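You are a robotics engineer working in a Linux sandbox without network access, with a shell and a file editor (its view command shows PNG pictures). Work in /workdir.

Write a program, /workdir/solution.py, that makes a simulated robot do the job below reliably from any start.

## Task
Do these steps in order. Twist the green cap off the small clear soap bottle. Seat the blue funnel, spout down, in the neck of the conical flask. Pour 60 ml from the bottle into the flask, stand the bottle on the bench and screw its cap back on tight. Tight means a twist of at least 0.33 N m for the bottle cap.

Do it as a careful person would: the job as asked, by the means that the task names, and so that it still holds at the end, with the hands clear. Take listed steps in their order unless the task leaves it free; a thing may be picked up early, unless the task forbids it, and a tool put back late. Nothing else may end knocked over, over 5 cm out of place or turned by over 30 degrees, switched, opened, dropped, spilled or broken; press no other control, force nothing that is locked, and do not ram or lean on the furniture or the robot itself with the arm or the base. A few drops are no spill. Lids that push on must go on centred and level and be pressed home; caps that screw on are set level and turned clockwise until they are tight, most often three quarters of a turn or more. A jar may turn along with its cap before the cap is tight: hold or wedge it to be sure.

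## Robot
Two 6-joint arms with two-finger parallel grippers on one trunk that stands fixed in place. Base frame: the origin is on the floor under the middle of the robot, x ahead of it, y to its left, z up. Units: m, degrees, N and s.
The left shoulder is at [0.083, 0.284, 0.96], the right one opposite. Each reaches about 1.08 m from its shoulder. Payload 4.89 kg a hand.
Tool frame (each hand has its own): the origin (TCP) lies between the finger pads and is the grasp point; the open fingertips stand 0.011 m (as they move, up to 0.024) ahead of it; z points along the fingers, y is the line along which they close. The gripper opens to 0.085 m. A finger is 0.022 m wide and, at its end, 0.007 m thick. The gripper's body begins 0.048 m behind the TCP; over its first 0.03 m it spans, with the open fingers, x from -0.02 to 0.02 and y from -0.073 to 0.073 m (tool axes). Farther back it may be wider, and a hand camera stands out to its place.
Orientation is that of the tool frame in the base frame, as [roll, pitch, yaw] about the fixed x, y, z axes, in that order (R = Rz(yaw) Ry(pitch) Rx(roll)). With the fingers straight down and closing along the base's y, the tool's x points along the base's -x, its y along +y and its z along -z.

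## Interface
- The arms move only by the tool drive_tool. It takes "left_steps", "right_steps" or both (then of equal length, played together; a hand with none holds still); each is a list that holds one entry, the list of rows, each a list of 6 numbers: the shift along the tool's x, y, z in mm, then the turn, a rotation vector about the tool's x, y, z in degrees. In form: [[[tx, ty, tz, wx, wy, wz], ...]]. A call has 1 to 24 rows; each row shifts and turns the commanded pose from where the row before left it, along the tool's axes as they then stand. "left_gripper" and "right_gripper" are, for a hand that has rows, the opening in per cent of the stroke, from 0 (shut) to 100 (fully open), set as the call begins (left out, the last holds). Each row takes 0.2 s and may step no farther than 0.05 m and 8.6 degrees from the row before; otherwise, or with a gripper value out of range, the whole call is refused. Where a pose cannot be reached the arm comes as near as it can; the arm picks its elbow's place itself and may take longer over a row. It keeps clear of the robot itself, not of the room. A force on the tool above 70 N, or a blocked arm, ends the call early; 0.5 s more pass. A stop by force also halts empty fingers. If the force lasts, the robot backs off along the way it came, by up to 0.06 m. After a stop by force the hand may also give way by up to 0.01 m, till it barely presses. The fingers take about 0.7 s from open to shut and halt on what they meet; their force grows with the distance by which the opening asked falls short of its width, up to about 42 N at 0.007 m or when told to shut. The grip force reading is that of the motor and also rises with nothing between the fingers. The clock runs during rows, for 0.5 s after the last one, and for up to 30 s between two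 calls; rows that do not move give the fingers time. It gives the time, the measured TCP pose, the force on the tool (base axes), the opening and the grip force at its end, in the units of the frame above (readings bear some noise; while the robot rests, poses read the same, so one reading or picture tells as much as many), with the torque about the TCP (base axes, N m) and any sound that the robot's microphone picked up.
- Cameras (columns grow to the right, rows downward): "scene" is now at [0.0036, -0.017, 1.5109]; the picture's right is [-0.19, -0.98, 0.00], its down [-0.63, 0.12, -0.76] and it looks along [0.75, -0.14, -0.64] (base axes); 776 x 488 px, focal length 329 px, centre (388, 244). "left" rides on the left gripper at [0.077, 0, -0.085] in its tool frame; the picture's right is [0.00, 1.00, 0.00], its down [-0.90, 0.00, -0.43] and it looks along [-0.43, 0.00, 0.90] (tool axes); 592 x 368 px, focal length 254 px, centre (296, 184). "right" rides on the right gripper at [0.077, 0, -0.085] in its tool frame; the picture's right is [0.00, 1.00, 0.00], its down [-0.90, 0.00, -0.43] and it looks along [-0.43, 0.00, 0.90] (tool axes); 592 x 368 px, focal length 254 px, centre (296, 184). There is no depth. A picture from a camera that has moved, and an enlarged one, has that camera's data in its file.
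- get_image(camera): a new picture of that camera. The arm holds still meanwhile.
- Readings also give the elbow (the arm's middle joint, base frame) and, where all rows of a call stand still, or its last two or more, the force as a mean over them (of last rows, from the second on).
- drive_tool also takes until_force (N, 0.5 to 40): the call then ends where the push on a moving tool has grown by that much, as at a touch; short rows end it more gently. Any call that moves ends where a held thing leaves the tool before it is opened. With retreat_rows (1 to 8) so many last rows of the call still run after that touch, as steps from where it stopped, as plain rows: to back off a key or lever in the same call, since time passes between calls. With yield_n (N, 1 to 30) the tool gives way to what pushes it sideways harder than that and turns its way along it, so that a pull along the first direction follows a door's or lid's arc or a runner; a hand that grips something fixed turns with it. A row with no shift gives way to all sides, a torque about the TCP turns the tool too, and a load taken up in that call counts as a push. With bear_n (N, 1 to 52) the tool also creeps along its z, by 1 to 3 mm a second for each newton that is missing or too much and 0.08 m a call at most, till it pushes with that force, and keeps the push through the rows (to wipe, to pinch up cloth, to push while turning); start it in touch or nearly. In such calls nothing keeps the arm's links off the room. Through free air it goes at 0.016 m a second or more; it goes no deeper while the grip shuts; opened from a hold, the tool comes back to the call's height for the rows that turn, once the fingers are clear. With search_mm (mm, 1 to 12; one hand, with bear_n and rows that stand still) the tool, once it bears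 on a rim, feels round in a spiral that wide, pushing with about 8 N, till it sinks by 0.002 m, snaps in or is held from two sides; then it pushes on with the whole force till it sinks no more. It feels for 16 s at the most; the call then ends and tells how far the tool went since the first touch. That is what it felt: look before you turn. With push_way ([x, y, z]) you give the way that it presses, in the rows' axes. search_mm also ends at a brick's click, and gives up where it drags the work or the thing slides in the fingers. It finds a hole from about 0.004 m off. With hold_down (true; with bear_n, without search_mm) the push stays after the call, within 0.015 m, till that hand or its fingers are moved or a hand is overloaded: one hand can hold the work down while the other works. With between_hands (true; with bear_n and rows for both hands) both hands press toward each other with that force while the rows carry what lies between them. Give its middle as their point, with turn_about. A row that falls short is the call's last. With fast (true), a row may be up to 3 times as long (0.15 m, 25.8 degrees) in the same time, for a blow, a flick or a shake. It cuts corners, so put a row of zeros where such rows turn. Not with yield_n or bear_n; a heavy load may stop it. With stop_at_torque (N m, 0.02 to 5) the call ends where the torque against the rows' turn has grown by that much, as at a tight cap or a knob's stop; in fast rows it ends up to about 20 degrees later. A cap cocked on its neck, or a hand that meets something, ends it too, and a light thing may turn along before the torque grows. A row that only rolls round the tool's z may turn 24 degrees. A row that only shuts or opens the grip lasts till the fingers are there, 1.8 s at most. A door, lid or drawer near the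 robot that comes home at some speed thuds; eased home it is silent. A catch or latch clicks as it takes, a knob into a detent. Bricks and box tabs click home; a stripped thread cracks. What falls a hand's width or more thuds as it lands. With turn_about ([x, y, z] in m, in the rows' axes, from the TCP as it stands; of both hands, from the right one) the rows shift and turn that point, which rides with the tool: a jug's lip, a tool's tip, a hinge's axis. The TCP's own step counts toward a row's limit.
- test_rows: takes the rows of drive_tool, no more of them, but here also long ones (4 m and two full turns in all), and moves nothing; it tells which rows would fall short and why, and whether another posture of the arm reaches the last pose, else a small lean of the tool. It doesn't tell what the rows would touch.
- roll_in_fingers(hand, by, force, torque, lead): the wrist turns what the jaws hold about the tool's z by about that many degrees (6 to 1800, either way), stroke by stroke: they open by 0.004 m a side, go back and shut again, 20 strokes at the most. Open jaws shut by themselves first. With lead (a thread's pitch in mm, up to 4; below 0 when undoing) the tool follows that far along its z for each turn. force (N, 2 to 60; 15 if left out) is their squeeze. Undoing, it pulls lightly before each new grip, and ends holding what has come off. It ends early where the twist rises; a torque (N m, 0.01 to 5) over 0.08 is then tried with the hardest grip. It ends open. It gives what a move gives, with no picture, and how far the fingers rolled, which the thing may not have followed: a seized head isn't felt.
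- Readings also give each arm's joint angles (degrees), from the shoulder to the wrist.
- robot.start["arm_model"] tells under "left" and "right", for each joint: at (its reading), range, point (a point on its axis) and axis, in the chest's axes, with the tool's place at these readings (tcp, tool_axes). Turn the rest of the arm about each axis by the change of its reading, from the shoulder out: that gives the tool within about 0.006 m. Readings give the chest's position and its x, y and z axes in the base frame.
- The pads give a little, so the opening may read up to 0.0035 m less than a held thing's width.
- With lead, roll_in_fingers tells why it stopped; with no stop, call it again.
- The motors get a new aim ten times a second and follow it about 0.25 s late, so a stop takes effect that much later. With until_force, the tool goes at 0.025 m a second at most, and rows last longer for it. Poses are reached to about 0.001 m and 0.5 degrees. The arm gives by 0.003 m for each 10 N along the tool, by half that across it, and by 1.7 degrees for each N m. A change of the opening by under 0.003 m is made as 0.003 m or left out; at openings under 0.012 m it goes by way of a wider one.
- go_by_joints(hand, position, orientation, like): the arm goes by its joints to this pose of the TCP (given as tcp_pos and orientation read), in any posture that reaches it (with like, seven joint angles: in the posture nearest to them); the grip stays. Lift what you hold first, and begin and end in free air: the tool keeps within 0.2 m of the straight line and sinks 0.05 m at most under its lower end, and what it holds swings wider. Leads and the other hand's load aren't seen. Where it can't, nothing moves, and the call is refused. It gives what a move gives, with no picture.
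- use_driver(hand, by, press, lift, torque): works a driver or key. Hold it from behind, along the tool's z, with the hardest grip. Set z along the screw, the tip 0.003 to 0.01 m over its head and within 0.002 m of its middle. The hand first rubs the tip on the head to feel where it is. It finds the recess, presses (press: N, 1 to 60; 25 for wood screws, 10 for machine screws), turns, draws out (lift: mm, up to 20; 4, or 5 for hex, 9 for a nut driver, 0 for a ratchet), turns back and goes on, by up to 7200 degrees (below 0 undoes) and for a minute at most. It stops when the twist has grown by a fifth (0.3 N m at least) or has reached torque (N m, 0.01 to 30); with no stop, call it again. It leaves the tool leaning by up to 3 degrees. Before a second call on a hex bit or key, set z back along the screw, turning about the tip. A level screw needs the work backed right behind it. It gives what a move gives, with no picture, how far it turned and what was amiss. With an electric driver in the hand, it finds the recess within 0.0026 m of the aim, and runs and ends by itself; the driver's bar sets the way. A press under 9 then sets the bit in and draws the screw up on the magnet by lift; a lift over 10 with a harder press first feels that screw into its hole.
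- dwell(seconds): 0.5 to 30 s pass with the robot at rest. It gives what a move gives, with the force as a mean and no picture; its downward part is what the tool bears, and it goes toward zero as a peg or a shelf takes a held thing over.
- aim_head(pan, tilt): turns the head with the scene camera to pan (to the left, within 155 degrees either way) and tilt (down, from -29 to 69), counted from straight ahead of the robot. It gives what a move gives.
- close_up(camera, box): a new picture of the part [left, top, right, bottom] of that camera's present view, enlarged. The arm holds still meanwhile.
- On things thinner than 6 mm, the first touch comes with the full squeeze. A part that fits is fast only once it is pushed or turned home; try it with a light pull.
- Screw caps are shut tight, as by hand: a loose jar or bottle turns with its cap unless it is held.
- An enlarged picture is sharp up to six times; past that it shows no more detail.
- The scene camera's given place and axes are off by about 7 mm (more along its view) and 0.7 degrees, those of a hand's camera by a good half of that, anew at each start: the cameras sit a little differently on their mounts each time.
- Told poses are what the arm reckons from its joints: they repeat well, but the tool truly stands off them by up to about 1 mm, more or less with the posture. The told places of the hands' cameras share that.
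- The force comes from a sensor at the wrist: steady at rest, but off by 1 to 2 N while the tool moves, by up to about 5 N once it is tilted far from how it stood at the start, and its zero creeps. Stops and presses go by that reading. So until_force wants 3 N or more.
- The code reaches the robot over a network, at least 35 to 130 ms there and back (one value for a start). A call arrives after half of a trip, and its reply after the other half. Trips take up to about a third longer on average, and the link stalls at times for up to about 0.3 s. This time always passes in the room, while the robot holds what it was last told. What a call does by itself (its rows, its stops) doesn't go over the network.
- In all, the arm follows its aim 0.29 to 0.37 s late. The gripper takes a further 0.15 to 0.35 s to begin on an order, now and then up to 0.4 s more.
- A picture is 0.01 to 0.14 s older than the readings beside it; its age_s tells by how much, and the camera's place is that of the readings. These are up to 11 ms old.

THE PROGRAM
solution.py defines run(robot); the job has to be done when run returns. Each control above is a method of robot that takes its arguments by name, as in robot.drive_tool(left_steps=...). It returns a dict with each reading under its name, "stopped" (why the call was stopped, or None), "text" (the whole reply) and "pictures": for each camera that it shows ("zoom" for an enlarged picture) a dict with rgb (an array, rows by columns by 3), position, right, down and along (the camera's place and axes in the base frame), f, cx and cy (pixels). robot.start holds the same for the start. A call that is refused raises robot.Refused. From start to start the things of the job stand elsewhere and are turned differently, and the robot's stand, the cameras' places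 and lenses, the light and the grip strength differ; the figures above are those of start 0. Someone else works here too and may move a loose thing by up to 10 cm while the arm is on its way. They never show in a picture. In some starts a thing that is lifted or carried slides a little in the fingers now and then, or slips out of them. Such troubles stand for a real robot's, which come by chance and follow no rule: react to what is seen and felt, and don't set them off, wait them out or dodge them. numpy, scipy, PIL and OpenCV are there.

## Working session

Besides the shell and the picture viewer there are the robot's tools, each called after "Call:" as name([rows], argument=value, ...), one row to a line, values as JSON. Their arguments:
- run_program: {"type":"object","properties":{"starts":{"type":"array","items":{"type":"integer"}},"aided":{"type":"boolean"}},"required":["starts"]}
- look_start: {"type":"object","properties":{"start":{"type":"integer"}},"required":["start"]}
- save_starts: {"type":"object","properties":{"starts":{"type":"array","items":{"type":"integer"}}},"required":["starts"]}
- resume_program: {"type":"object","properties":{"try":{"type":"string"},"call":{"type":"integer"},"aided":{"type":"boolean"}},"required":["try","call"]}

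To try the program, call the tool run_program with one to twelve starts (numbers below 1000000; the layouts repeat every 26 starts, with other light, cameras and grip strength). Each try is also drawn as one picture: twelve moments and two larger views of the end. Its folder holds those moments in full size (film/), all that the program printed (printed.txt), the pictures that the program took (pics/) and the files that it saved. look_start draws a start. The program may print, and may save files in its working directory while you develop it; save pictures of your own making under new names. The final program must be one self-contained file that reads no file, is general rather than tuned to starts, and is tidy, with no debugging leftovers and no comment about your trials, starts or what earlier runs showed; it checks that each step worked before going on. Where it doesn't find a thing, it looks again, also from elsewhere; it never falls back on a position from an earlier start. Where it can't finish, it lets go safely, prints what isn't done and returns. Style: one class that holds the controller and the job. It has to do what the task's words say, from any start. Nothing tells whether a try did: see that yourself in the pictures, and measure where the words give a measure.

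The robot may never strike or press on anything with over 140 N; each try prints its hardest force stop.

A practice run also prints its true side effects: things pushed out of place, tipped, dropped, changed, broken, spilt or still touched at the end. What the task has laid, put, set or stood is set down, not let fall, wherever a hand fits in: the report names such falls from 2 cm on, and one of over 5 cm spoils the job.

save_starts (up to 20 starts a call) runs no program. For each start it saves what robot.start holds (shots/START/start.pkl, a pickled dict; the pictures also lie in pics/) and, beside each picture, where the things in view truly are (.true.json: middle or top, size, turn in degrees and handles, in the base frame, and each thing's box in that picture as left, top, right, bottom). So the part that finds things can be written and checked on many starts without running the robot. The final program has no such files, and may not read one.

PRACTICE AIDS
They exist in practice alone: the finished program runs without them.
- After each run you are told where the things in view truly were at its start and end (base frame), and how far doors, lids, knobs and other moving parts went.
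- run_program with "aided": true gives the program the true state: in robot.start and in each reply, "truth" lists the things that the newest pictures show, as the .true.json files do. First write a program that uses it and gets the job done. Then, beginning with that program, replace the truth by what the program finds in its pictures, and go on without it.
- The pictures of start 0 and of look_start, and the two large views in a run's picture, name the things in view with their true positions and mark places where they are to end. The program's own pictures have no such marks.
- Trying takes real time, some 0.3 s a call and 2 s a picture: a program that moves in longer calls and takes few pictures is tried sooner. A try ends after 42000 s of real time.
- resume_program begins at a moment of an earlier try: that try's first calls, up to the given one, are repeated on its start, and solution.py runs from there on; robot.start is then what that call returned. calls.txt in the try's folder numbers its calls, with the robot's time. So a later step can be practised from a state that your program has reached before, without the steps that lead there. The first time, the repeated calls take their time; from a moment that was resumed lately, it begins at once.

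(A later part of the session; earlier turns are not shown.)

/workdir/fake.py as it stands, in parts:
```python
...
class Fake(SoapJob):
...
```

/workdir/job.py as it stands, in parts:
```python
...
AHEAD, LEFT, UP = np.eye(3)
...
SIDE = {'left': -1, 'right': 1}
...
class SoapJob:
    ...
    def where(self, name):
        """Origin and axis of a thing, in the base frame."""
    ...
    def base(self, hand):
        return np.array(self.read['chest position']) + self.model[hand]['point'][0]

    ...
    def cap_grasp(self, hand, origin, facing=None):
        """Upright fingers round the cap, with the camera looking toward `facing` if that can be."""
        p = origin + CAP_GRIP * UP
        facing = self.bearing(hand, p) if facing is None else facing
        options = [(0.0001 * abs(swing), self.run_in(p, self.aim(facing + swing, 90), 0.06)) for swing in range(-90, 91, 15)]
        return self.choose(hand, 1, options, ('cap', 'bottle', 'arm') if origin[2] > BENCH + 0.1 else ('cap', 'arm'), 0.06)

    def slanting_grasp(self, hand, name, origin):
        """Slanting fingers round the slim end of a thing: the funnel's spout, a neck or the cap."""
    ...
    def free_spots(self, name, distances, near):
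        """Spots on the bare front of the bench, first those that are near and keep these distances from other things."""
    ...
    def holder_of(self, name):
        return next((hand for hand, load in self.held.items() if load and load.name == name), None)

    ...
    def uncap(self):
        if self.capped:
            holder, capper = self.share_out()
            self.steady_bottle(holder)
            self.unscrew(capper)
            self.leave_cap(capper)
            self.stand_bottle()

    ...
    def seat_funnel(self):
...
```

```bash
cd /workdir; sed -n 1000,1370p job.py
```

```text
                    self.travel(hand, p, R, opening)
                    if self.review(name, planned):
                        break
                elif stage == 1 and norm(p - poses[-1][0]) > 0.05:
                    self.go(hand, p + shift, R)
                elif self.go(hand, p + shift, R, step=0.005, until_force=4):
                    self.go(hand, *here)
                    self.locate(name, hand)
                    break
                at = self.pose(hand)[0]
                if norm(self.locate(name, hand) - planned) > 0.012 or norm(self.pose(hand)[0] - at) > 0.01:
                    break
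            else:
                return self.trim(hand, p + self.where(name)[0] - planned, R)
        raise RuntimeError(f'the {hand} hand did not get to the {name}')

    def holding(self, hand, origin, axis, toward):
        """The tool pose that puts the load at a place, with the fingers pointing as near `toward` as can be."""
        load = self.held[hand]
        R = self.frame(axis, toward) @ self.frame(load.axis, UP if abs(load.axis[2]) < 0.95 else AHEAD).T
        return origin - R @ load.origin, R

    def touch_down(self, hand, p, R, spare=0.006):
        """Lowers the load slowly to a pose, and a little beyond, until it is borne."""
        if not self.go(hand, p + 0.004 * UP, R, step=0.003, until_force=4):
            if not self.go(hand, p - spare * UP, R, step=0.001, until_force=4):
                raise RuntimeError(f'the {self.held[hand].name} found nothing to rest on')
        return self.pose(hand)[0][2] - p[2]

    def free_spots(self, name, distances, near):
        """Spots on the bare front of the bench, first those that are near and keep these distances from other things."""
        spots = np.mgrid[0.06:0.36:0.02, -0.4:0.4:0.02, 0:1].reshape(3, -1).T + [self.edge, 0, BENCH]
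        spots = np.vstack([np.r_[near[:2], BENCH], spots])
        crowding = np.maximum(self.edge + 0.055 - spots[:, 0], 0)
        for other in self.things:
            if other != name:
                crowding += np.maximum(distances[other] - norm((spots - self.where(other)[0])[:, :2], axis=1), 0)
        if self.machine is not None:
            crowding += np.maximum(0.12 - norm(np.maximum(self.machine - spots[:, :2], 0), axis=1), 0)
        order = np.argsort(norm((spots - near)[:, :2], axis=1) + 8 * crowding)
        return spots[order[(crowding[order] < 0.06) & (spots[order, 0] > self.edge + 0.05)]]

    @contextmanager
    def supposing(self):
        """Lets a plan be tried on a changed world, which is put back afterwards."""
        kept = dict(self.things), dict(self.held), dict(self.read), self.seated
        try:
            yield
        finally:
            self.things, self.held, self.read, self.seated = kept

    def pretend_to_steady(self, hand, spot):
        """Within `supposing`: the bottle stands at a spot and this hand holds it."""
        self.held = dict.fromkeys(SIDE)
        self.things['bottle'] = (spot, UP)
        p, R = self.bottle_grasp(hand, spot)[1][-1]
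        self.held[hand] = SimpleNamespace(name='bottle', origin=R.T @ (spot - p), axis=R.T @ UP)
        self.read = {**self.read, hand + '_tcp_pos': p, hand + '_joint angles': self.posture(hand, p, R, -1).joints,
                     hand + '_orientation': Rotation.from_matrix(R).as_euler('xyz', degrees=True)}

    def stand(self, hand, spot, anyhow=False):
        """Stands the held thing on the bench, or lays it there if any way will do, and keeps hold of it."""
        name = self.held[hand].name
        upright = abs(self.held[hand].axis[2]) > 0.95
        options = []
        for origin, axis in self.resting(name, spot)[:None if anyhow else 1]:
            for swing in range(-72, 73, 6) if abs(axis[2]) > 0.9 else (0,):
                toward = self.level(self.bearing(hand, spot) + swing + 180 * upright) if abs(axis[2]) > 0.9 else -UP
                p, R = self.holding(hand, origin, axis, toward)
                options.append((0.0001 * abs(swing) + 0.005 * (1 - axis[2]), [(p + 0.025 * UP, R), (p, R)]))
        poses = self.choose(hand, self.flip(hand), options, ('arm',), 0.085)[1]
        if poses is None:
            raise RuntimeError(f'no room to stand the {name}')
        load, (p, R) = self.held[hand], poses[-1]
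        origin, axis = p + R @ load.origin, R @ load.axis
        self.travel(hand, *self.cruise(hand, *poses[0]))
        if self.review(name, spot) and self.room(hand, poses, skip=('arm',), width=0.085) < 0.008:
            raise RuntimeError(f'the place for the {name} is no longer free')
        self.go(hand, *poses[0])
        self.examine(hand)
        self.touch_down(hand, *self.holding(hand, origin, axis, R[:, 0 if abs(load.axis[2]) > 0.95 else 2]), 0.015)

    def release(self, hand):
        """Lets go of a thing that stands on the bench and leaves it."""
        name = self.held[hand].name
        self.let_go(hand, 100)
        self.things[name] = self.standing(name, self.where(name)[0])
        self.park(hand)

    def fetch(self, name, *spots):
        """Brings a thing that is awkward to get at to the best of some spots, held by its top."""
        origin = self.where(name)[0]
        hand, spot = max(((hand, spot) for hand in SIDE if not self.held[hand] for spot in spots),
                         key=lambda way: min(self.slanting_grasp(way[0], name, at)[0] for at in (origin, way[1])))
        if not self.held[OTHER[hand]]:
            self.park(OTHER[hand])
        self.reach_for(hand, name, 1, lambda at: self.slanting_grasp(hand, name, at), 70)
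        self.take(hand, name, 0.024, 0.04)
        self.stand(hand, spot)
        self.release(hand)

    # ------------------------------------------------------------------ the bottle and its cap

    def holder_of(self, name):
        return next((hand for hand, load in self.held.items() if load and load.name == name), None)

    def work_spot(self, holder):
        """Where the bottle can stand so that both hands get at it and it is out of the way, as (merit, spot)."""
        spots = self.free_spots('bottle', {'flask': 0.19, 'funnel': 0.17, 'cap': 0.13 * (not self.capped)}, self.things['bottle'][0])
        spots = spots[norm((spots - self.base(OTHER[holder]))[:, :2], axis=1) < 0.86]
        best = (-1, None)
        with self.supposing():
            self.held = dict.fromkeys(SIDE)
            for spot in spots[:80]:
                self.things['bottle'] = (spot, UP)
                merit = self.bottle_grasp(holder, spot)[0]
                if merit > best[0]:
                    merit = min(merit, self.cap_grasp(OTHER[holder], spot + CAP_SEAT * UP)[0])
                if merit > best[0] and not self.seated:
                    merit = min(merit, self.slanting_grasp(self.funnel_hands()[0], 'funnel', self.where('funnel')[0])[0] + 0.008)
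                if merit > best[0]:
                    best = (merit, spot)
                if best[0] > ROOMY - 0.008:
                    break
        return best

    def holder_merit(self, hand):
        """How well a hand suits the holding of the bottle, in view of all that is still to be done."""
        origin = self.things['bottle'][0]
        merit, spot = self.work_spot(hand)
        if spot is None:
            return -2
        with self.supposing():
            self.held = dict.fromkeys(SIDE)
            merit += max(self.bottle_grasp(hand, origin)[0], -0.01) - 0.05 * norm(spot - origin)
            if not self.seated:
                self.seated = True
                merit += self.pouring_merit(hand)
            elif not self.capped:
                self.pretend_to_steady(hand, spot)
                merit += max(self.cap_grasp(OTHER[hand], self.where('cap')[0])[0], -0.03)
        return merit

    def hold_bottle(self, hand, height):
        if self.bottle_grasp(hand, self.where('bottle')[0], height)[0] < 0.006:
            self.fetch('bottle', self.work_spot(hand)[1])
        self.reach_for(hand, 'bottle', -1, lambda at: self.bottle_grasp(hand, at, height), 100)
        self.take(hand, 'bottle', 0.055, 0.064)

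    def steady_bottle(self, holder):
        """Gets the bottle held upright on the bench where the other hand reaches its cap."""
        self.hold_bottle(holder, STEADY_GRIP)
        origin = self.where('bottle')[0]
        if not self.seated or self.cap_grasp(OTHER[holder], origin + CAP_SEAT * UP)[0] < 0.012:
            spot = self.work_spot(holder)[1]
            if norm(origin - spot) > 0.005:
                self.stand(holder, spot)

    def share_out(self):
        """Which hand is to hold the bottle, and which to turn its cap."""
        self.locate('bottle')
        merit, holder = max((self.holder_merit(hand), hand) for hand in SIDE)
        if merit < -1.5:
            raise RuntimeError('no free place for the bottle')
        return holder, OTHER[holder]

    def stand_bottle(self):
        """Leaves the bottle standing on the bench, if a hand has it."""
        hand = self.holder_of('bottle')
        if hand:
            if self.where('bottle')[0][2] > BENCH + 0.006:
                spot = self.work_spot(max(SIDE, key=self.holder_merit))[1]
                self.stand(hand, self.things['bottle'][0] if spot is None else spot)
            self.release(hand)

    def unscrew(self, capper):
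        """Twists the cap off the held bottle and lifts it clear."""
        self.reach_for(capper, 'cap', 1, lambda at: self.cap_grasp(capper, at), 70)
        replies = (self.call('roll_in_fingers', hand=capper, by=-900, force=40, lead=-THREAD) for _ in range(3))
        if not any('come off' in str(reply['stopped']) for reply in replies):
            raise RuntimeError('the cap did not come off')
        p = self.pose(capper)[0]
        self.capped = False
        self.things['cap'] = (p - CAP_GRIP * UP, UP)
        self.take(capper, 'cap', 0.032, 0.04)
        if self.go(capper, p + 0.035 * UP, step=0.005, until_force=8):
            self.let_go(capper, 70)
            self.capped = True
            raise RuntimeError('the cap still hangs on its thread')

    def uncap(self):
        if self.capped:
            holder, capper = self.share_out()
            self.steady_bottle(holder)
            self.unscrew(capper)
            self.leave_cap(capper)
            self.stand_bottle()

    def cap_spot(self, hand):
        """A free spot for the cap that this hand reaches from above."""
        near = self.where('bottle')[0] - 0.1 * SIDE[hand] * LEFT
        for spot in self.free_spots('cap', {'bottle': 0.16, 'flask': 0.17, 'funnel': 0.15}, near):
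            if norm((spot - self.base(hand))[:2]) < 0.83 and self.cap_grasp(hand, spot)[0] > ROOMY - 0.01:
                return spot
        raise RuntimeError('no free place for the cap')

    def leave_cap(self, hand):
        """Stands the cap on the bench, open end down; if it is held by that end, the other hand takes it over first."""
        if self.held[hand].axis[2] > -0.7:
            hand = self.pass_cap(hand)
        self.stand(hand, self.cap_spot(hand))
        self.release(hand)

    def pass_cap(self, giver):
        taker = OTHER[giver]
        self.park(taker, 1)
        self.travel(giver, *self.holding(giver, np.array([0.62, 0, BENCH + 0.37]), -self.level(68 * SIDE[taker]), AHEAD))
        for back in (0.09, 0.04):
            self.examine(giver)
            origin, axis = self.where('cap')
            across = self.pose(giver)[1][:, 1]
            R = self.frame(-axis, -across * np.sign(across[2]))
            self.go(taker, origin + (CAP_GRIP + back) * axis, R, opening=60)
        if not self.examine(giver):
            raise RuntimeError('the cap was not made out in the hand')
        origin, axis = self.where('cap')
        self.creep(taker, origin + CAP_GRIP * axis, self.frame(-axis, R[:, 0]), force=4)
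        self.take(taker, 'cap', 0.032, 0.04)
        self.let_go(giver, 60)
        self.go(taker, self.pose(taker)[0] + 0.08 * axis)
        self.park(giver)
        return taker

    def pick_up_cap(self):
        """Picks up a cap that has fallen over, or back onto the neck."""
        def grasp(hand, at):
            return self.cap_grasp(hand, at) if self.where('cap')[1][2] > 0.9 else self.slanting_grasp(hand, 'cap', at)

        hand = max(SIDE, key=lambda h: grasp(h, self.where('cap')[0])[0])
        self.reach_for(hand, 'cap', 1, lambda at: grasp(hand, at), 70)
        self.take(hand, 'cap', 0.032, 0.04)

    # ------------------------------------------------------------------ the funnel

    def funnel_hands(self):
        """Which hand picks the funnel up, and which takes it over and seats it."""
        flask, funnel = self.where('flask')[0], self.where('funnel')[0]
        far = {hand: max(norm((funnel - self.base(hand))[:2]), norm((flask - self.base(OTHER[hand]))[:2]) - 0.05) for hand in SIDE}
        picker = 'right' if far['right'] < max(far['left'], 1.03) else 'left'
        return picker, OTHER[picker]

    def pinch(self, hand, around):
        """Poses that lead the fingers along the funnel's wall onto its rim, `around` degrees from its nearest side."""
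        origin, axis = self.where('funnel')
        outward = self.turn(axis, around) @ self.frame(axis, -AHEAD if self.holder_of('funnel') else UP)[:, 0]
        R = self.frame(np.cos(np.radians(PINCH)) * axis - np.sin(np.radians(PINCH)) * outward,
                       np.cross(axis, outward) * -SIDE[hand])
        return self.run_in(origin + 0.0555 * outward + 0.005 * R[:, 2], R, 0.075)

    def rim_grasp(self, hand, tab):
        """The best pinch on the funnel's rim that keeps away from its tab, as (merit, poses)."""
        origin, axis = self.where('funnel')
        options = [(0.0002 * abs(around), self.pinch(hand, around)) for around in range(-60, 61, 10)]
        options = [(cost, poses) for cost, poses in options
                   if tab is None or self.angle(self.frame(axis, poses[-1][0] - origin)[:, 0], tab) > 35]
        return self.choose(hand, 1, options, ('funnel',), 0.04)

    def find_tab(self, view):
        """The way from the funnel's axis to the tab on its rim, or None if it does not show."""
        origin, axis = self.where('funnel')
        best, most = None, 0.5
        for around in range(0, 360, 4):
            outward = self.turn(axis, around) @ self.frame(axis, -AHEAD)[:, 0]
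            along = np.cross(axis, outward)
            spots = [origin + r * outward + t * along for r in (0.063, 0.068, 0.073) for t in (-0.004, 0.004, -0.018, 0.018)]
            pixels = self.project(view, np.array(spots))
            blue = map_coordinates(view.tints[BLUE], pixels.T[::-1] - 0.5, order=1, cval=np.nan).reshape(3, 2, 2)
            contrast = np.min(blue[:, 0].min(1) - blue[:, 1].max(1))
            if contrast > most:
                best, most = outward, contrast
        self.note('tab', best, most)
        return best

    def hand_over(self, picker, seater):
        """Turns the funnel's mouth to the other hand, which pinches its rim."""
        axis = -SIDE[picker] * LEFT
        self.travel(picker, *self.holding(picker, np.array([max(0.74, self.edge + 0.12), 0, BENCH + 0.28]), axis, self.aim(0, 30)[:, 2]))
        self.examine(picker)
        p, R = self.pinch(seater, 0)[0]
        self.travel(seater, p - 0.05 * R[:, 2], R, 100)
        if not self.examine(picker):
            raise RuntimeError('the funnel was not made out in the hand')
        axis = self.where('funnel')[1]
        poses = self.rim_grasp(seater, self.find_tab(self.picture(seater)))[1]
        if poses is None:
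            raise RuntimeError('no room to take the funnel over')
        self.go(seater, *poses[0], opening=40)
        self.creep(seater, *poses[-1], force=4)
        self.take(seater, 'funnel', 0, 0.012)
        self.let_go(picker, 60)
        p, R = self.pose(picker)
        self.go(picker, p + 0.04 * axis - 0.05 * R[:, 2])

    def seat_pose(self, hand, azimuth, lift=0.0, lean=0):
        """The tool pose that has the funnel `lift` short of its seat, its axis leaning through the flask's mouth."""
        axis = self.turn(self.level(azimuth - 90), lean * min(lift / 0.08, 1)) @ -UP
        mouth = self.where('flask')[0] + 0.135 * UP
        return self.holding(hand, mouth - (FUNNEL_SEAT - 0.135 + lift) * axis, axis, self.level(azimuth))

    def seat_way(self, hand):
        """The best way to bring the funnel into the flask, as (merit, azimuth, lean)."""
        bearing = self.bearing(hand, self.where('flask')[0])
        best = (-1, None, None)
        for lean in (0, 14):
            for swing in sorted(range(-80, 81, 10), key=abs):
                poses = [self.seat_pose(hand, bearing + swing, lift, lean) for lift in (0.085, 0.04, 0)]
                poses.append(self.run_in(*poses[-1], 0.05)[0])
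                merit = self.choose(hand, 1, [(0.0001 * abs(swing) + 0.0002 * lean, poses)], ('flask', 'arm'), 0.03)[0]
                if merit > best[0]:
                    best = (merit, bearing + swing, lean)
        return best

    def pick_up_funnel(self):
        """Gets the funnel pinched by its rim: straight from the bench if it lies that way, else by way of the other hand."""
        for hand in SIDE:
            self.park(hand, 1)
        self.locate('flask')
        self.locate('funnel')
        picker, seater = self.funnel_hands()
        if 'funnel' in self.fallen:
            tab = self.find_tab(self.close_up('scene', self.middle('funnel'), 0.11))
            if self.rim_grasp(seater, tab)[0] > 0.01:
                self.reach_for(seater, 'funnel', 1, lambda at: self.rim_grasp(seater, tab), 40)
                return self.take(seater, 'funnel', 0, 0.012)
        if self.slanting_grasp(picker, 'funnel', self.where('funnel')[0])[1] is None:
            picker, seater = seater, picker
        self.reach_for(picker, 'funnel', 1, lambda at: self.slanting_grasp(picker, 'funnel', at), 70)
        self.take(picker, 'funnel', 0.008, 0.022)
        self.hand_over(picker, seater)

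    def seat_funnel(self):
        if not self.seated:
            hand = self.holder_of('funnel')
            if hand is None:
                self.pick_up_funnel()
            elif self.held[hand].axis[2] < 0.5:
                self.hand_over(hand, OTHER[hand])
            self.lower_funnel(self.holder_of('funnel'))
        self.locate('flask')
        origin, axis = self.where('funnel')
        found = self.perched('funnel', origin, axis, 0)
        self.note('seated', found and (found[0] - origin, self.angle(found[1], axis)))
        if found is None or abs(found[0][2] - origin[2]) > 0.006:
            self.things['funnel'] = (origin, axis)
            self.seated = False
            self.astray.add('funnel')
            raise RuntimeError('the funnel does not sit in the flask')
        self.tab = self.find_tab(self.close_up('scene', origin, 0.09))

    def lower_funnel(self, hand):
        """Lets the pinched funnel down into the flask's neck and leaves it there."""
        self.examine(hand)
        self.park(OTHER[hand])
        for _ in range(4):
            flask = self.locate('flask')
            _, azimuth, lean = self.seat_way(hand)
            if azimuth is None:
                self.move_flask()
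                continue
            self.travel(hand, *self.seat_pose(hand, azimuth, 0.085, lean))
            if norm(self.locate('flask') - flask) < 0.012 and not self.review('flask', flask):
```

```bash
cd /workdir; sed -n 1370,1700p job.py; cat fake.py; cat ed.py
```

```text
            if norm(self.locate('flask') - flask) < 0.012 and not self.review('flask', flask):
                break
        else:
            raise RuntimeError('the funnel did not get to the flask')
        self.examine(hand)
        self.go(hand, *self.seat_pose(hand, azimuth, 0.078, lean))
        way = [self.seat_pose(hand, azimuth, lift, lean) for lift in np.linspace(0.074, 0.01, 17)]
        p, R = self.seat_pose(hand, azimuth)
        if self.follow(hand, way, until_force=3):
            raise RuntimeError('the spout met the flask')
        early = self.touch_down(hand, p, R, 0.012)
        self.note('seat early', early)
        self.let_go(hand, 30)
        self.seated = True
        self.go(hand, self.pose(hand)[0] - 0.05 * R[:, 2], step=0.005)
        self.park(hand)

    def move_flask(self):
        """Brings a flask that no hand can work at a little nearer."""
        near = self.where('flask')[0] - 0.04 * AHEAD
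        self.fetch('flask', *self.free_spots('flask', {'bottle': 0.17, 'cap': 0.15, 'funnel': 0}, near)[:1])

    # ------------------------------------------------------------------ pouring

    def pour_pose(self, hand, azimuth, sense, tilt):
        """The tool pose that tips the bottle sideways by `tilt`. Its lip is then past the funnel's middle,
        so that what runs back along the neck still drips into the funnel."""
        way = self.level(azimuth + 90 * sense)
        tip = self.turn(np.cross(UP, way), tilt)
        steep = np.radians(np.clip(tilt, 45, 92))
        lip = self.where('funnel')[0] + (0.027 * np.sin(steep) + 0.09 * np.cos(steep)) * UP - 0.01 * self.level(azimuth)
        lip = lip + np.interp(tilt, (0, 40, 82), (-0.13, -0.06, 0.003)) * way
        return self.holding(hand, lip - tip @ (0.138 * UP + 0.0145 * way), tip @ UP, self.level(azimuth))

    def pour_way(self, hand):
        """The best way to pour with this hand, as (merit, azimuth, sense)."""
        bearing = self.bearing(hand, self.where('funnel')[0])
        best = (-1, None, None)
        for swing in sorted(range(-60, 61, 10), key=abs):
            for sense in (SIDE[hand], -SIDE[hand]):
                poses = [self.pour_pose(hand, bearing + swing, sense, tilt) for tilt in (0, 20, 40, 55, 68, 80, 92, 104)]
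                merit = self.choose(hand, -1, [(0.00005 * abs(swing), poses)], ('arm',), 0.06)[0]
                if merit > best[0]:
                    best = (merit, bearing + swing, sense)
        return best

    def gauge_pose(self, hand, busy):
        """A pose from which this hand's camera has a close, low view of the flask and is clear of the `busy` balls."""
        flask = self.where('flask')[0]
        options = []
        for distance, rise in ((0.26, 20), (0.34, 20), (0.45, 24), (0.6, 28)):
            for swing in range(-70, 71, 10):
                azimuth = self.bearing(hand, flask) + swing
                R = self.aim(azimuth, rise + 25)
                p = flask + 0.01 * UP - distance * self.aim(azimuth, rise)[:, 2] - R @ EYE
                swept = self.swept_balls(hand, [(p, R)], 1)
                behind = flask + 0.11 * self.level(azimuth)
                sight = flask + np.linspace(-0.2, 0.1, 20)[:, None] * self.level(azimuth)
                if swept and self.apart(swept[0], busy) > 0.02 and self.gap('cap', sight).min() > 0.04 and (
                        self.machine is None or np.any(behind[:2] < self.machine - 0.02)):
                    options.append((0.00005 * abs(swing) + 0.04 * (distance - 0.26), [(p, R)]))
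        poses = self.choose(hand, 1, options)[1]
        return poses[0] if poses else self.lookout(hand, 1)

    def gauge(self, camera):
        """How many ml the flask holds once the liquid has come to rest."""
        origin = self.where('flask')[0]
        readings = [np.nan]
        for _ in range(8):
            self.call('dwell', seconds=1.5)
            view = self.close_up(camera, origin + 0.015 * UP, 0.045)
            readings.append(self.read_level(view, origin) if view else np.nan)
            if abs(readings[-1] - readings[-2]) < 0.8:
                return readings[-1]
        raise RuntimeError('the level in the flask was not made out')

    def read_level(self, view, origin):
        """The ml in the flask, from the height of the liquid's far edge over the near edge of the floor."""
        near, across, _ = self.frame(UP, view.eye - origin).T
        radii, heights = FLASK_INSIDE.T
        wide = int(4 * norm(view.eye - origin) / view.f / 0.0001)

        def darkening(side, radius, height):
            """How much darker the picture is just below each arc than just above it."""
            around = np.radians(np.linspace(-45, 45, 31))[:, None]
            arcs = origin + radius[:, None, None] * (side * np.cos(around) * near + np.sin(around) * across)
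            pixels = self.project(view, arcs + height[:, None, None] * UP) - 0.5
            dark = np.median(map_coordinates(view.tints[WATERY], pixels.T[::-1], order=1, mode='nearest'), axis=0)
            return np.convolve(np.pad(dark, wide, 'edge'), np.r_[[-1] * wide, 0, [1] * wide] / wide, 'valid')

        floors = np.arange(0, 0.006, 0.0001)
        step = -darkening(1, np.full(len(floors), radii[0]), floors)
        self.note('floor', floors[step.argmax()], step.max().round(2))
        if step.max() < 1:
            return np.nan
        origin = origin + (floors[step.argmax()] - heights[0]) * UP
        levels = np.arange(heights[0], 0.032, 0.0001)
        radius = np.interp(levels, heights, radii)
        step = darkening(-1, radius, levels)
        self.note('level', levels[step.argmax()], step.max().round(2))
        if step.max() < 1.1:
            return 0
        top = np.nonzero(step >= max(1.1, 0.6 * step.max()))[0][-1]
        first = max(top - 10, 0)
        level = levels[first + step[first:top + 1].argmax()] - MENISCUS
        return 1e6 * np.pi * 0.0001 * (radius[levels < level] ** 2).sum()

    @staticmethod
    def dose(top, rows):
        """The bottle's tilt, row by row, while it gives one dose."""
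        return [*np.linspace(top - 15, top, 9)[1:], *[top] * rows, top - 5, top - 11, top - 17]

    def outflow(self, content, top, rows):
        """The ml that a dose gives. The lip is a weir: the flow grows with the square of the excess."""
        left = np.array(content, float)
        tilts = self.dose(top, rows)
        for tilt in np.interp(np.arange(0, len(tilts) - 1, 0.25), np.arange(len(tilts)), tilts):
            left = left - 0.05 * 0.0103 * np.maximum(left - np.interp(tilt, *CAPACITY.T), 0) ** 2
        return content - left

    def pouring_merit(self, hand):
        with self.supposing():
            self.held[hand] = SimpleNamespace(name='bottle', origin=0.006 * UP - POUR_GRIP * AHEAD, axis=AHEAD)
            return self.pour_way(hand)[0]

    def get_ready_to_pour(self):
        """Brings the bottle upright beside the funnel and a camera to the flask. Gives the hand and its way to pour."""
        origin = self.locate('bottle')
        self.locate('flask')
        pourer = max(SIDE, key=lambda hand: self.pouring_merit(hand) + max(self.bottle_grasp(hand, origin, POUR_GRIP)[0], -0.02))
        watcher = OTHER[pourer]
        self.park(watcher, 1)
        self.hold_bottle(pourer, POUR_GRIP)
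        for _ in range(4):
            flask = self.locate('flask')
            _, azimuth, sense = self.pour_way(pourer)
            if azimuth is None:
                raise RuntimeError('no room to pour')
            poses = [self.pour_pose(pourer, azimuth, sense, tilt) for tilt in (0, 25, 50, 75, 100)]
            self.travel(pourer, *poses[0])
            self.travel(watcher, *self.gauge_pose(watcher, self.swept_balls(pourer, poses, -1)[1]))
            if norm(self.locate('flask') - flask) < 0.012:
                return pourer, azimuth, sense
            self.park(watcher)
        raise RuntimeError('the flask does not stay put')

    def take_stock(self, camera):
        """Reads the flask, and works out from the doses given how full the bottle is: at most, while no level shows."""
        now = self.gauge(camera)
        if self.doses:
            before = after = np.arange(30.0, 260)
            for dose in self.doses:
                after = after - self.outflow(after, *dose)
            self.content = np.interp(max(now - self.poured, 0.2) if now else PUDDLE, before - after, after)
        if now:
            self.poured, self.doses = now, []
        elif self.poured:
            raise RuntimeError('the level in the flask was lost from sight')
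        self.note('STOCK', round(now, 1), 'content', round(self.content, 1))

    def next_dose(self):
        """The tilt and the rows to stay at it for a dose that surely gives no more than is missing."""
        missing = WANTED - self.poured
        share = max(0.8 * missing, min(missing, 5)) - PUDDLE * bool(self.doses)
        rows = 8 if share > 12 else 3
        tops = np.arange(66, 104, 0.1)
        return next((top for top in tops if self.outflow(self.content, top, rows) >= share), tops[-1]), rows

    def pour(self):
        """Pours in doses; after each, the level in the flask tells what is missing and how full the bottle is."""
        if self.poured > WANTED - 1.5:
            return
        pourer, azimuth, sense = self.get_ready_to_pour()

        def tip(tilts):
            now = self.angle(self.where('bottle')[1], UP)
            lead = np.linspace(now, tilts[0], int(abs(tilts[0] - now) / 5.5) + 2)[1:-1]
            poses = [self.pour_pose(pourer, azimuth, sense, tilt) for tilt in (*lead, *tilts)]
            self.follow(pourer, self.line(pourer, self.pose(pourer), poses[0]) + poses[1:])

        try:
            for _ in range(14):
                self.take_stock(OTHER[pourer])
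                if self.poured > WANTED - 1.5:
                    break
                self.examine(pourer)
                top, rows = self.next_dose()
                self.note('DOSE', round(top, 1), rows)
                if self.room(pourer, [self.pour_pose(pourer, azimuth, sense, top - less) for less in (0, 17)]) < 0.003:
                    raise RuntimeError('the bottle has slid too far in the fingers')
                tip([top - 15])
                self.doses.append((top, rows))
                tip(self.dose(top, rows))
            else:
                raise RuntimeError('the bottle gives too little')
        finally:
            if self.held[pourer]:
                tip([0])
        self.park(OTHER[pourer])

    # ------------------------------------------------------------------ closing the bottle

    def set_cap(self, capper):
        """Lets the held cap down over the neck and leaves it there, loose."""
        origin = self.where('bottle')[0]
        poses = self.cap_grasp(capper, origin + CAP_SEAT * UP)[1]
        if poses is None:
            raise RuntimeError('no room over the bottle')
        facing = poses[-1][1][:, 0]
        self.travel(capper, *self.holding(capper, origin + 0.16 * UP, UP, facing))
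        self.examine(capper)
        self.go(capper, *self.holding(capper, origin + 0.143 * UP, UP, facing), step=0.006, until_force=4)
        self.trim(capper, *self.holding(capper, origin + 0.143 * UP, UP, facing))
        self.picture(OTHER[capper])
        p, R = self.holding(capper, origin + CAP_SEAT * UP, UP, facing)
        early = self.touch_down(capper, p, R)
        self.note('cap early', early)
        if early > 0.009:
            self.follow(capper, [self.pose(capper)] * 4, bear_n=8, search_mm=6)
            self.note('cap early', self.pose(capper)[0][2] - p[2])
        if self.pose(capper)[0][2] - p[2] > 0.009:
            raise RuntimeError('the cap did not go over the neck')
        self.let_go(capper, 60)
        self.capped = True

    def measure_cap(self):
        """The cap's middle as it sits on the bottle, how far above its tight seat it is, and its lean."""
        origin, axis = self.where('cap')
        found, lean, share = self.refine('cap', self.views_of('cap', SIDE, 0.008), origin + 0.0015 * UP, UP, 0.003, 3)
        if share < 0.4:
            raise RuntimeError('the cap was not made out on the bottle')
        self.note('CAP', (found - origin).round(4), round(self.angle(lean, UP), 1))
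        return found + 0.0085 * lean, found[2] - BENCH - CAP_SEAT, self.angle(lean, UP)

    def tighten(self, capper):
        p = self.measure_cap()[0] + (CAP_GRIP - 0.0085) * UP
        self.trim(capper, p, self.frame(-UP, self.pose(capper)[1][:, 0]))
        rolled = 0
        for _ in range(3):
            reply = self.call('roll_in_fingers', hand=capper, by=720, force=40, torque=TIGHT, lead=THREAD)
            rolled += reply['fingers rolled']
            if reply['stopped']:
                break
        self.fingers(capper, 70)
        self.go(capper, p + 0.05 * UP)
        if 'torque asked for' not in str(reply['stopped']):
            raise RuntimeError('the cap did not come tight')
        _, height, lean = self.measure_cap()
        if rolled < 150 or height > 0.005 or lean > 8:
            raise RuntimeError('the cap has jammed askew')
        self.tight = True

    def recap(self):
        if not self.tight:
            self.locate('cap')
            holder, capper = self.share_out()
            with self.supposing():
                self.pretend_to_steady(holder, self.work_spot(holder)[1])
                spot = None if self.capped or self.cap_grasp(capper, self.where('cap')[0])[0] > 0.008 else self.cap_spot(capper)
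            if spot is not None:
                self.fetch('cap', spot)
            self.steady_bottle(holder)
            if self.capped:
                self.unscrew(capper)
            else:
                self.reach_for(capper, 'cap', 1, lambda at: self.cap_grasp(capper, at), 70)
                self.take(capper, 'cap', 0.032, 0.04)
            self.set_cap(capper)
            self.tighten(capper)
            self.park(capper)
        self.stand_bottle()

    # ------------------------------------------------------------------ the job

    def recover(self):
        """Clears up after a mishap, so that the step can be begun anew."""
        self.call('dwell', seconds=1.5)
        if all(load and load.name == 'funnel' for load in self.held.values()):
            self.let_go(min(SIDE, key=lambda hand: self.held[hand].axis[2]), 60)
        for hand in SIDE:
            if not self.held[hand]:
                self.fingers(hand, 100)
                self.park(hand)
        if self.holder_of('cap'):
            self.leave_cap(self.holder_of('cap'))
        self.stand_bottle()
        for name in sorted(self.astray):
            self.retrieve(name)
            self.astray.remove(name)
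        if 'cap' in self.fallen:
            self.pick_up_cap()
            self.leave_cap(self.holder_of('cap'))

    def give_up(self):
        """Sets down whatever the hands hold and draws them back."""
        for hand, load in list(self.held.items()):
            try:
                if load and self.where(load.name)[0][2] > BENCH + 0.006:
                    spots = self.free_spots(load.name, dict.fromkeys(SHAPES, 0.15), np.array([0.75, -0.15 * SIDE[hand], BENCH]))
                    self.stand(hand, spots[0], anyhow=True)
                if load:
                    self.release(hand)
                self.park(hand)
            except (RuntimeError, IndexError) as trouble:
                print(f'The {hand} hand stays where it is: {trouble}.')

    def run(self):
        steps = [('find the things', self.survey), ('twist the cap off', self.uncap), ('seat the funnel', self.seat_funnel),
                 (f'pour {WANTED} ml', self.pour), ('stand the bottle', self.stand_bottle), ('screw the cap on', self.recap),
                 ('leave the funnel seated', self.seat_funnel)]
        for number, (what, step) in enumerate(steps):
            for attempt in range(7):
                try:
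                    if attempt:
                        self.recover()
                    step()
                    break
                except RuntimeError as trouble:
                    print(f'Trying to {what}: {trouble}.')
            else:
                self.give_up()
                print('Not done: ' + '; '.join(what for what, _ in steps[number:]) + '.')
                return
        print(f'Done; the flask holds {self.poured:.0f} ml.')


def run(robot):
    SoapJob(robot).run()
"""Kinematic stand-in: checks planning only."""
import sys, pickle, json, glob, time, traceback
import warnings; warnings.simplefilter("ignore")
from job import *
np.set_printoptions(suppress=True, precision=3, linewidth=200)
class Robot:
    class Refused(Exception): pass
def truth(s):
    t = json.load(open(glob.glob(f'/workdir/shots/{s}/pics/*scene.true.json')[0]))
    t = t if isinstance(t, list) else t.get('things', t)
    return {x['name']: x for x in t}
class Fake(SoapJob):
    def __init__(s, n, rng=None, verbose=False):
        r = Robot(); r.start = pickle.load(open(f'/workdir/shots/{n}/start.pkl', 'rb'))
        super().__init__(r); s.read = dict(r.start); s.t = 0; s.verbose = verbose; s.least = 1; s.rng = rng
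        T = truth(n)
        for k, v in (('bottle', 'soap bottle'), ('funnel', 'funnel'), ('flask', 'conical flask')):
            s.things[k] = (np.r_[T[v]['centre'][:2], BENCH], UP)
        s.edge, *m = pickle.load(open('/workdir/tmp/bench.pkl', 'rb'))[n]; s.machine = np.array(m)
        if rng is not None:
            for _ in range(100):
                k = rng.choice(list(s.things)); a = rng.uniform(0, 6.28); o = s.things[k][0]+rng.uniform(0.05, 0.1)*np.array([np.cos(a), np.sin(a), 0])
                rad = dict(bottle=.031, funnel=.07, flask=.042)
                if o[0] > s.edge+rad[k] and norm(np.maximum(s.machine-o[:2], 0)) > rad[k]+0.02 and all(norm(o-s.things[j][0]) > rad[k]+rad[j]+0.02 for j in s.things if j != k):
                    s.things[k] = (o, UP); s.moved = (k, o); break
        for h in SIDE: s.place(h, *s.lookout(h, 1), 1)
    def place(s, h, p, R, flip):
        a = s.posture(h, p, R, flip)
        s.read[h+'_tcp_pos'] = list(p); s.read[h+'_orientation'] = list(Rotation.from_matrix(R).as_euler('xyz', degrees=True)); s.read[h+'_joint angles'] = list(a.joints)
        return a
    def note(s, *w):
        if s.verbose: print('   #', *w)
    def call(s, control, **a):
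        stopped = None
        if control == 'drive_tool':
            for h in SIDE:
                if h+'_steps' not in a: continue
                rows = a[h+'_steps'][0]; s.t += 0.2*len(rows)+0.6
                if h+'_gripper' in a:
                    w = a[h+'_gripper']*0.00085
                    if w == 0:
                        p, R = s.pose(h)
                        w = 0.037 if R[2, 2] < -0.98 else 0.0605 if s.flip(h) < 0 else 0.002 if p[2] > 1 else 0.012 if norm((p-s.where('funnel')[0])[:2]) < 0.03 else 0.037
                    s.read[h+'_width'] = w
                for row in rows:
                    assert norm(row[:3]) <= 50 and (norm(row[3:]) <= 8.6 or (norm(row[:5]) < 1e-6 and abs(row[5]) <= 24)), row
                    p, R = s.pose(h); q0 = np.array(s.read[h+'_joint angles'])
                    arm = s.place(h, p+R@row[:3]/1000, R@Rotation.from_rotvec(row[3:], degrees=True).as_matrix(), s.flip(h))
                    if not arm.fits: raise RuntimeError(f'FAKE unreachable {h} {s.pose(h)[0]} {arm.joints}')
                    if abs(arm.joints-q0).max() > 30: raise RuntimeError(f'FAKE jump {h} {q0} {arm.joints}')
                    gap = s.apart(s.standing_balls('left'), s.standing_balls('right'))
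                    if gap < 0.004 and not any(f.name in ('hand_over', 'pass_cap') for f in traceback.extract_stack()): raise RuntimeError(f'FAKE arms {gap:.3f}')
                    if 'until_force' in a:
                        s.t += max(0, norm(row[:3])/25-0.2)
                        if s.held[h] and norm(row[:3]) < 1.01 and norm(row[:3]) > 0.5:
                            n = s.held[h].name; z = s.where(n)[0][2]
                            if z <= BENCH+{'funnel': FUNNEL_SEAT, 'bottle': 0, 'cap': 0 if z < 0.85 else CAP_SEAT+0.008}[n]: stopped = 'touch'; break
                if s.verbose: print(h, len(rows), np.array(s.read[h+'_tcp_pos']), np.array(s.read[h+'_joint angles']).round(), [f.name for f in traceback.extract_stack()[-5:-2]])
        elif control == 'go_by_joints':
            s.place(a['hand'], np.array(a['position']), Rotation.from_euler('xyz', a['orientation'], degrees=True).as_matrix(), np.sign(a['like'][5])); s.t += 4
        elif control == 'roll_in_fingers':
            h = a['hand']; p, R = s.pose(h); q = s.read[h+'_joint angles'][6]
            s.place(h, p-0.008*UP*np.sign(a['by']), R@s.turn(UP, SIDE[h]*(160*np.sign(a['by'])*SIDE[h]-q)), 1); s.t += 33
            stopped = 'it has come off' if a['by'] < 0 else 'torque asked for'
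        return dict(s.read, stopped=stopped, text='', **{'fingers rolled': 270})
    def find(s, *a, **k): s.t += 0.3; return True
    def examine(s, *a, **k): s.t += 0.6; return 1
    def take(s, h, n, *a): s.log = getattr(s, 'log', '')+f' {h[0]}:{n}'; return super().take(h, n, *a)
    def picture(s, *a, **k): return None
    def close_up(s, *a, **k): return None
    def survey(s): pass
    def perched(s, n, o, a, r): return (o, a)
    def measure_cap(s): return s.middle('cap'), 0, 0
    def gauge(s, c):
        if not hasattr(s, 'true'): s.true, s.inflask, s.nd = 170., 0., 0
        for d in s.doses[s.nd:]:
            q = s.outflow(s.true, *d); s.true -= q; s.inflask += q
        s.nd = len(s.doses) if s.inflask < 15 else 0
        return s.inflask if s.inflask >= 15 else 0
    def find_tab(s, *a):
        return s.turn(s.where('funnel')[1], (s.rng or np.random.default_rng(0)).uniform(0, 360))@AHEAD
    def choose(s, *a, **k):
        r = super().choose(*a, **k); s.last = r[0]; return r
if __name__ == '__main__':
    steps = sys.argv[1].split(','); starts = eval(sys.argv[2]); seeds = eval(sys.argv[3]) if len(sys.argv) > 3 else [None]
    bad = 0
    for n in starts:
        for seed in seeds:
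            f = Fake(n, None if seed is None else np.random.default_rng(seed*100+n), len(sys.argv) > 4); t = time.process_time(); out = []
            try:
                for st in steps:
                    getattr(f, st)(); out.append(f'{st} {f.t:.0f}s')
                if seed is None: print(n, out, {k: f.where(k)[0][:2] for k in ('bottle', 'cap')}, f.log, f'cpu {time.process_time()-t:.1f}')
            except RuntimeError as e:
                bad += 1; print(n, seed, 'FAIL', st, e, getattr(f, 'moved', ''), [x.name for x in traceback.extract_tb(e.__traceback__)][1:5])
    print('bad', bad)
import re
class Ed:
    def __init__(s, f='/workdir/job.py'): s.f = f; s.s = open(f).read()
    def __enter__(s): return s
    def __exit__(s, t, *a):
        if t is None: open(s.f, 'w').write(s.s)
    def rep(s, a, b, all=False):
        assert s.s.count(a) == 1 or (all and a in s.s), (s.s.count(a), a)
        s.s = s.s.replace(a, b)
    def span(s, name):
        m = re.search(r'(    @staticmethod\n)?    def '+name+r'\(.*?(?=\n    def |\n    @static|\n    # ---|\n\ndef run)', s.s, re.S)
        assert m, name
        return m.start(), m.end()
    def fn(s, name, new):
        a, b = s.span(name)
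        s.s = s.s[:a]+new.strip('\n')+'\n'+s.s[b:] if new.strip() else s.s[:a]+s.s[b+1:]
    def after(s, name, new):
        a, b = s.span(name)
        s.s = s.s[:b]+'\n'+new.strip('\n')+'\n'+s.s[b:]
```

```bash
cd /workdir; sed -i "s/{'funnel': FUNNEL_SEAT, 'bottle': 0, /{'funnel': FUNNEL_SEAT, 'bottle': 0, 'flask': 0, /" fake.py; (time python fake.py uncap,seat_funnel,pour,stand_bottle,recap "range(0,13)" "range(3)") > tmp/f1.txt 2>&1 & (cd /workdir; python fake.py uncap,seat_funnel,pour,stand_bottle,recap "range(13,26)" "range(3)" > tmp/f2.txt 2>&1); wait; cat /workdir/tmp/f1.txt /workdir/tmp/f2.txt; grep -h "roll_in" runs/019*/log.txt | head -8
```

```text
6 2 FAIL uncap no free place for the cap (np.str_('flask'), array([0.816, 0.173, 0.8  ])) ['uncap', 'leave_cap', 'cap_spot']
9 0 FAIL uncap no free place for the cap (np.str_('funnel'), array([0.809, 0.148, 0.8  ])) ['uncap', 'leave_cap', 'cap_spot']
bad 2

real	1m31.393s
user	1m30.775s
sys	0m0.115s
24 1 FAIL seat_funnel no room for the right hand at the flask (np.str_('flask'), array([1.064, 0.033, 0.8  ])) ['seat_funnel', 'lower_funnel', 'move_flask', 'fetch']
bad 1
50 roll_in_fingers {'hand': 'right', 'by': -900, 'force': 40, 'lead': -3} t=88.3 p=[0.7646, 0.0586, 0.9585] F=[-0.1, 0.0, -0.6] T=[0.0, -0.01, 0.01] w=0.0375/41.5 q=[34.6, 89.8, 89.9, -154.0] >> ['fingers rolled: -321.0', 'strokes: 4', 'stopped: it has come off its thread and is still held']
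323 roll_in_fingers {'hand': 'left', 'by': 720, 'force': 40, 'torque': 0.5, 'lead': 3} t=489.7 p=[0.7663, 0.0632, 0.9504] F=[-0.3, -0.2, -0.5] T=[0.04, -0.04, 0.01] w=0.0555/0.2 q=[57.3, 101.4, 89.8, -47.8] >> ['fingers rolled: 269.0', 'strokes: 4', 'stopped: the twist at the wrist rose to the torque asked for']
150 roll_in_fingers {'hand': 'right', 'by': -900, 'force': 40, 'lead': -3} t=200.3 p=[0.7846, 0.0407, 0.9597] F=[0.0, -0.7, -0.9] T=[0.1, -0.01, 0.0] w=0.0371/46.5 q=[31.3, 88.2, 89.8, -155.3] >> ['fingers rolled: -321.0', 'strokes: 4', 'stopped: it has come off its thread and is still held']
38 roll_in_fingers {'hand': 'left', 'by': -900, 'force': 40, 'lead': -3} t=74.2 p=[0.8288, 0.2477, 0.9588] F=[0.4, -0.7, -1.0] T=[0.09, 0.05, 0.02] w=0.0373/54.7 q=[56.2, 99.1, 89.5, 151.3] >> ['fingers rolled: -341.0', 'strokes: 4', 'stopped: it has come off its thread and is still held']
229 roll_in_fingers {'hand': 'left', 'by': 720, 'force': 40, 'torque': 0.5, 'lead': 3} t=370.1 p=[0.8228, 0.2375, 0.947] F=[-0.4, 0.2, -0.6] T=[-0.01, -0.06, 0.01] w=0.0553/0.0 q=[58.1, 100.7, 89.4, -46.2] >> ['fingers rolled: 268.0', 'strokes: 4', 'stopped: the twist at the wrist rose to the torque asked for']
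48 roll_in_fingers {'hand': 'left', 'by': -900, 'force': 40, 'lead': -3} t=82.2 p=[0.7441, -0.0993, 0.9616] F=[0.1, 0.6, -0.1] T=[-0.09, 0.03, 0.02] w=0.0372/56.6 q=[28.7, 85.9, 90.0, 152.4] >> ['fingers rolled: -341.0', 'strokes: 4', 'stopped: it has come off its thread and is still held']
237 roll_in_fingers {'hand': 'left', 'by': 720, 'force': 40, 'torque': 0.5, 'lead': 3} t=362.4 p=[0.7421, -0.1007, 0.9503] F=[-0.2, 0.5, 0.1] T=[-0.07, -0.01, 0.0] w=0.0553/0.0 q=[31.0, 88.0, 90.6, -40.9] >> ['fingers rolled: 266.0', 'strokes: 4', 'stopped: the twist at the wrist rose to the torque asked for']
```

```bash
cd /workdir; cat > t.py <<'E'
from fake import *
for n, seed in ((6,2),(9,0),(24,1)):
    f = Fake(n, np.random.default_rng(seed*100+n))
    print(n, f.edge, f.machine, {k:v[0][:2] for k,v in f.things.items()})
    try:
        f.uncap(); f.seat_funnel()
    except RuntimeError as e:
        print(e, f.log, {k:v[0][:2] for k,v in f.things.items()})
        h = f.holder_of('cap')
        if h:
            near = f.where('bottle')[0] - 0.1 * SIDE[h] * LEFT
            sp = f.free_spots('cap', {'bottle': 0.16, 'flask': 0.17, 'funnel': 0.15}, near)
            print(h, len(sp), [(s[:2], round(norm((s - f.base(h))[:2]),2), round(f.cap_grasp(h, s)[0],3)) for s in sp if norm((s - f.base(h))[:2])<0.9][:30])
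        else:
            print([f.slanting_grasp(h,'flask',f.where('flask')[0])[0] for h in SIDE])
E
python t.py
```

```text
6 0.6160000000000001 [0.792 0.373] {'bottle': array([0.917, 0.231]), 'funnel': array([0.701, 0.065]), 'flask': array([0.816, 0.173])}
no free place for the cap  l:bottle r:bottle l:cap {'bottle': array([0.676, 0.32 ]), 'funnel': array([0.701, 0.065]), 'flask': array([0.816, 0.173]), 'cap': array([0.676, 0.32 ])}
left 363 [(array([0.836, 0.   ]), np.float64(0.88), 0.03), (array([ 0.836, -0.02 ]), np.float64(0.89), np.float64(0.029)), (array([ 0.816, -0.04 ]), np.float64(0.88), np.float64(0.026)), (array([ 0.796, -0.06 ]), np.float64(0.88), np.float64(0.017)), (array([ 0.816, -0.06 ]), np.float64(0.9), np.float64(0.012)), (array([ 0.756, -0.08 ]), np.float64(0.86), np.float64(0.007)), (array([ 0.776, -0.08 ]), np.float64(0.87), np.float64(0.015)), (array([ 0.736, -0.08 ]), np.float64(0.84), -1), (array([ 0.796, -0.08 ]), np.float64(0.89), np.float64(0.009)), (array([ 0.816, -0.02 ]), np.float64(0.87), np.float64(0.023)), (array([ 0.676, -0.1  ]), np.float64(0.81), -1), (array([ 0.696, -0.1  ]), np.float64(0.82), -1), (array([ 0.716, -0.1  ]), np.float64(0.84), -1), (array([ 0.676, -0.08 ]), np.float64(0.79), -1), (array([ 0.736, -0.1  ]), np.float64(0.85), -1), (array([ 0.776, -0.06 ]), np.float64(0.86), np.float64(0.006)), (array([ 0.756, -0.1  ]), np.float64(0.87), np.float64(0.015)), (array([ 0.776, -0.1  ]), np.float64(0.88), np.float64(0.006)), (array([0.856, 0.02 ]), np.float64(0.89), np.float64(0.03)), (array([0.936, 0.26 ]), np.float64(0.89), np.float64(0.021)), (array([ 0.716, -0.08 ]), np.float64(0.82), -1), (array([ 0.696, -0.08 ]), np.float64(0.81), -1), (array([ 0.676, -0.12 ]), np.float64(0.82), -1), (array([ 0.696, -0.12 ]), np.float64(0.83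), -1), (array([ 0.716, -0.12 ]), np.float64(0.85), -1), (array([ 0.796, -0.04 ]), np.float64(0.87), np.float64(0.012)), (array([ 0.736, -0.12 ]), np.float64(0.87), np.float64(0.012)), (array([ 0.756, -0.12 ]), np.float64(0.88), np.float64(0.006)), (array([ 0.776, -0.12 ]), np.float64(0.9), -1), (array([ 0.676, -0.14 ]), np.float64(0.83), -1)]
9 0.6580000000000001 [0.852 0.418] {'bottle': array([0.785, 0.29 ]), 'funnel': array([0.809, 0.148]), 'flask': array([0.991, 0.107])}
no free place for the cap  r:bottle l:cap {'bottle': array([0.785, 0.29 ]), 'funnel': array([0.809, 0.148]), 'flask': array([0.991, 0.107]), 'cap': array([0.778, 0.32 ])}
left 381 [(array([0.938, 0.28 ]), np.float64(0.89), np.float64(0.024)), (array([0.938, 0.3  ]), np.float64(0.89), np.float64(0.025)), (array([0.918, 0.26 ]), np.float64(0.87), np.float64(0.028)), (array([0.938, 0.26 ]), np.float64(0.89), np.float64(0.024)), (array([0.918, 0.28 ]), np.float64(0.87), 0.027), (array([0.918, 0.3  ]), np.float64(0.87), 0.027), (array([0.938, 0.32 ]), np.float64(0.88), np.float64(0.024)), (array([0.718, 0.02 ]), np.float64(0.77), -1), (array([0.778, 0.   ]), np.float64(0.83), -1), (array([0.758, 0.   ]), np.float64(0.81), -1), (array([0.738, 0.   ]), np.float64(0.8), -1), (array([0.718, 0.   ]), np.float64(0.78), -1), (array([0.838, 0.   ]), np.float64(0.88), -1), (array([0.918, 0.24 ]), np.float64(0.88), 0.03), (array([0.738, 0.02 ]), np.float64(0.79), -1), (array([0.798, 0.   ]), np.float64(0.85), -1), (array([0.818, 0.   ]), np.float64(0.87), -1), (array([ 0.778, -0.02 ]), np.float64(0.84), -1), (array([ 0.758, -0.02 ]), np.float64(0.83), -1), (array([ 0.798, -0.02 ]), np.float64(0.86), -1), (array([ 0.738, -0.02 ]), np.float64(0.81), -1), (array([ 0.818, -0.02 ]), np.float64(0.88), -1), (array([ 0.838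, -0.02 ]), np.float64(0.89), -1), (array([ 0.718, -0.02 ]), np.float64(0.79), -1), (array([0.898, 0.28 ]), np.float64(0.85), 0.025), (array([0.938, 0.24 ]), np.float64(0.9), np.float64(0.027)), (array([0.718, 0.04 ]), np.float64(0.76), -1), (array([ 0.778, -0.04 ]), np.float64(0.85), -1), (array([ 0.798, -0.04 ]), np.float64(0.87), -1), (array([ 0.758, -0.04 ]), np.float64(0.84), -1)]
24 0.6820000000000002 [0.861 0.436] {'bottle': array([0.88, 0.23]), 'funnel': array([ 0.9  , -0.166]), 'flask': array([1.064, 0.033])}
no room for the right hand at the flask  r:bottle l:cap r:funnel l:funnel {'bottle': array([0.88, 0.23]), 'funnel': array([0.802, 0.   ]), 'flask': array([1.064, 0.033]), 'cap': array([0.762, 0.34 ])}
[np.float64(-0.0032112591688855103), -1]
```

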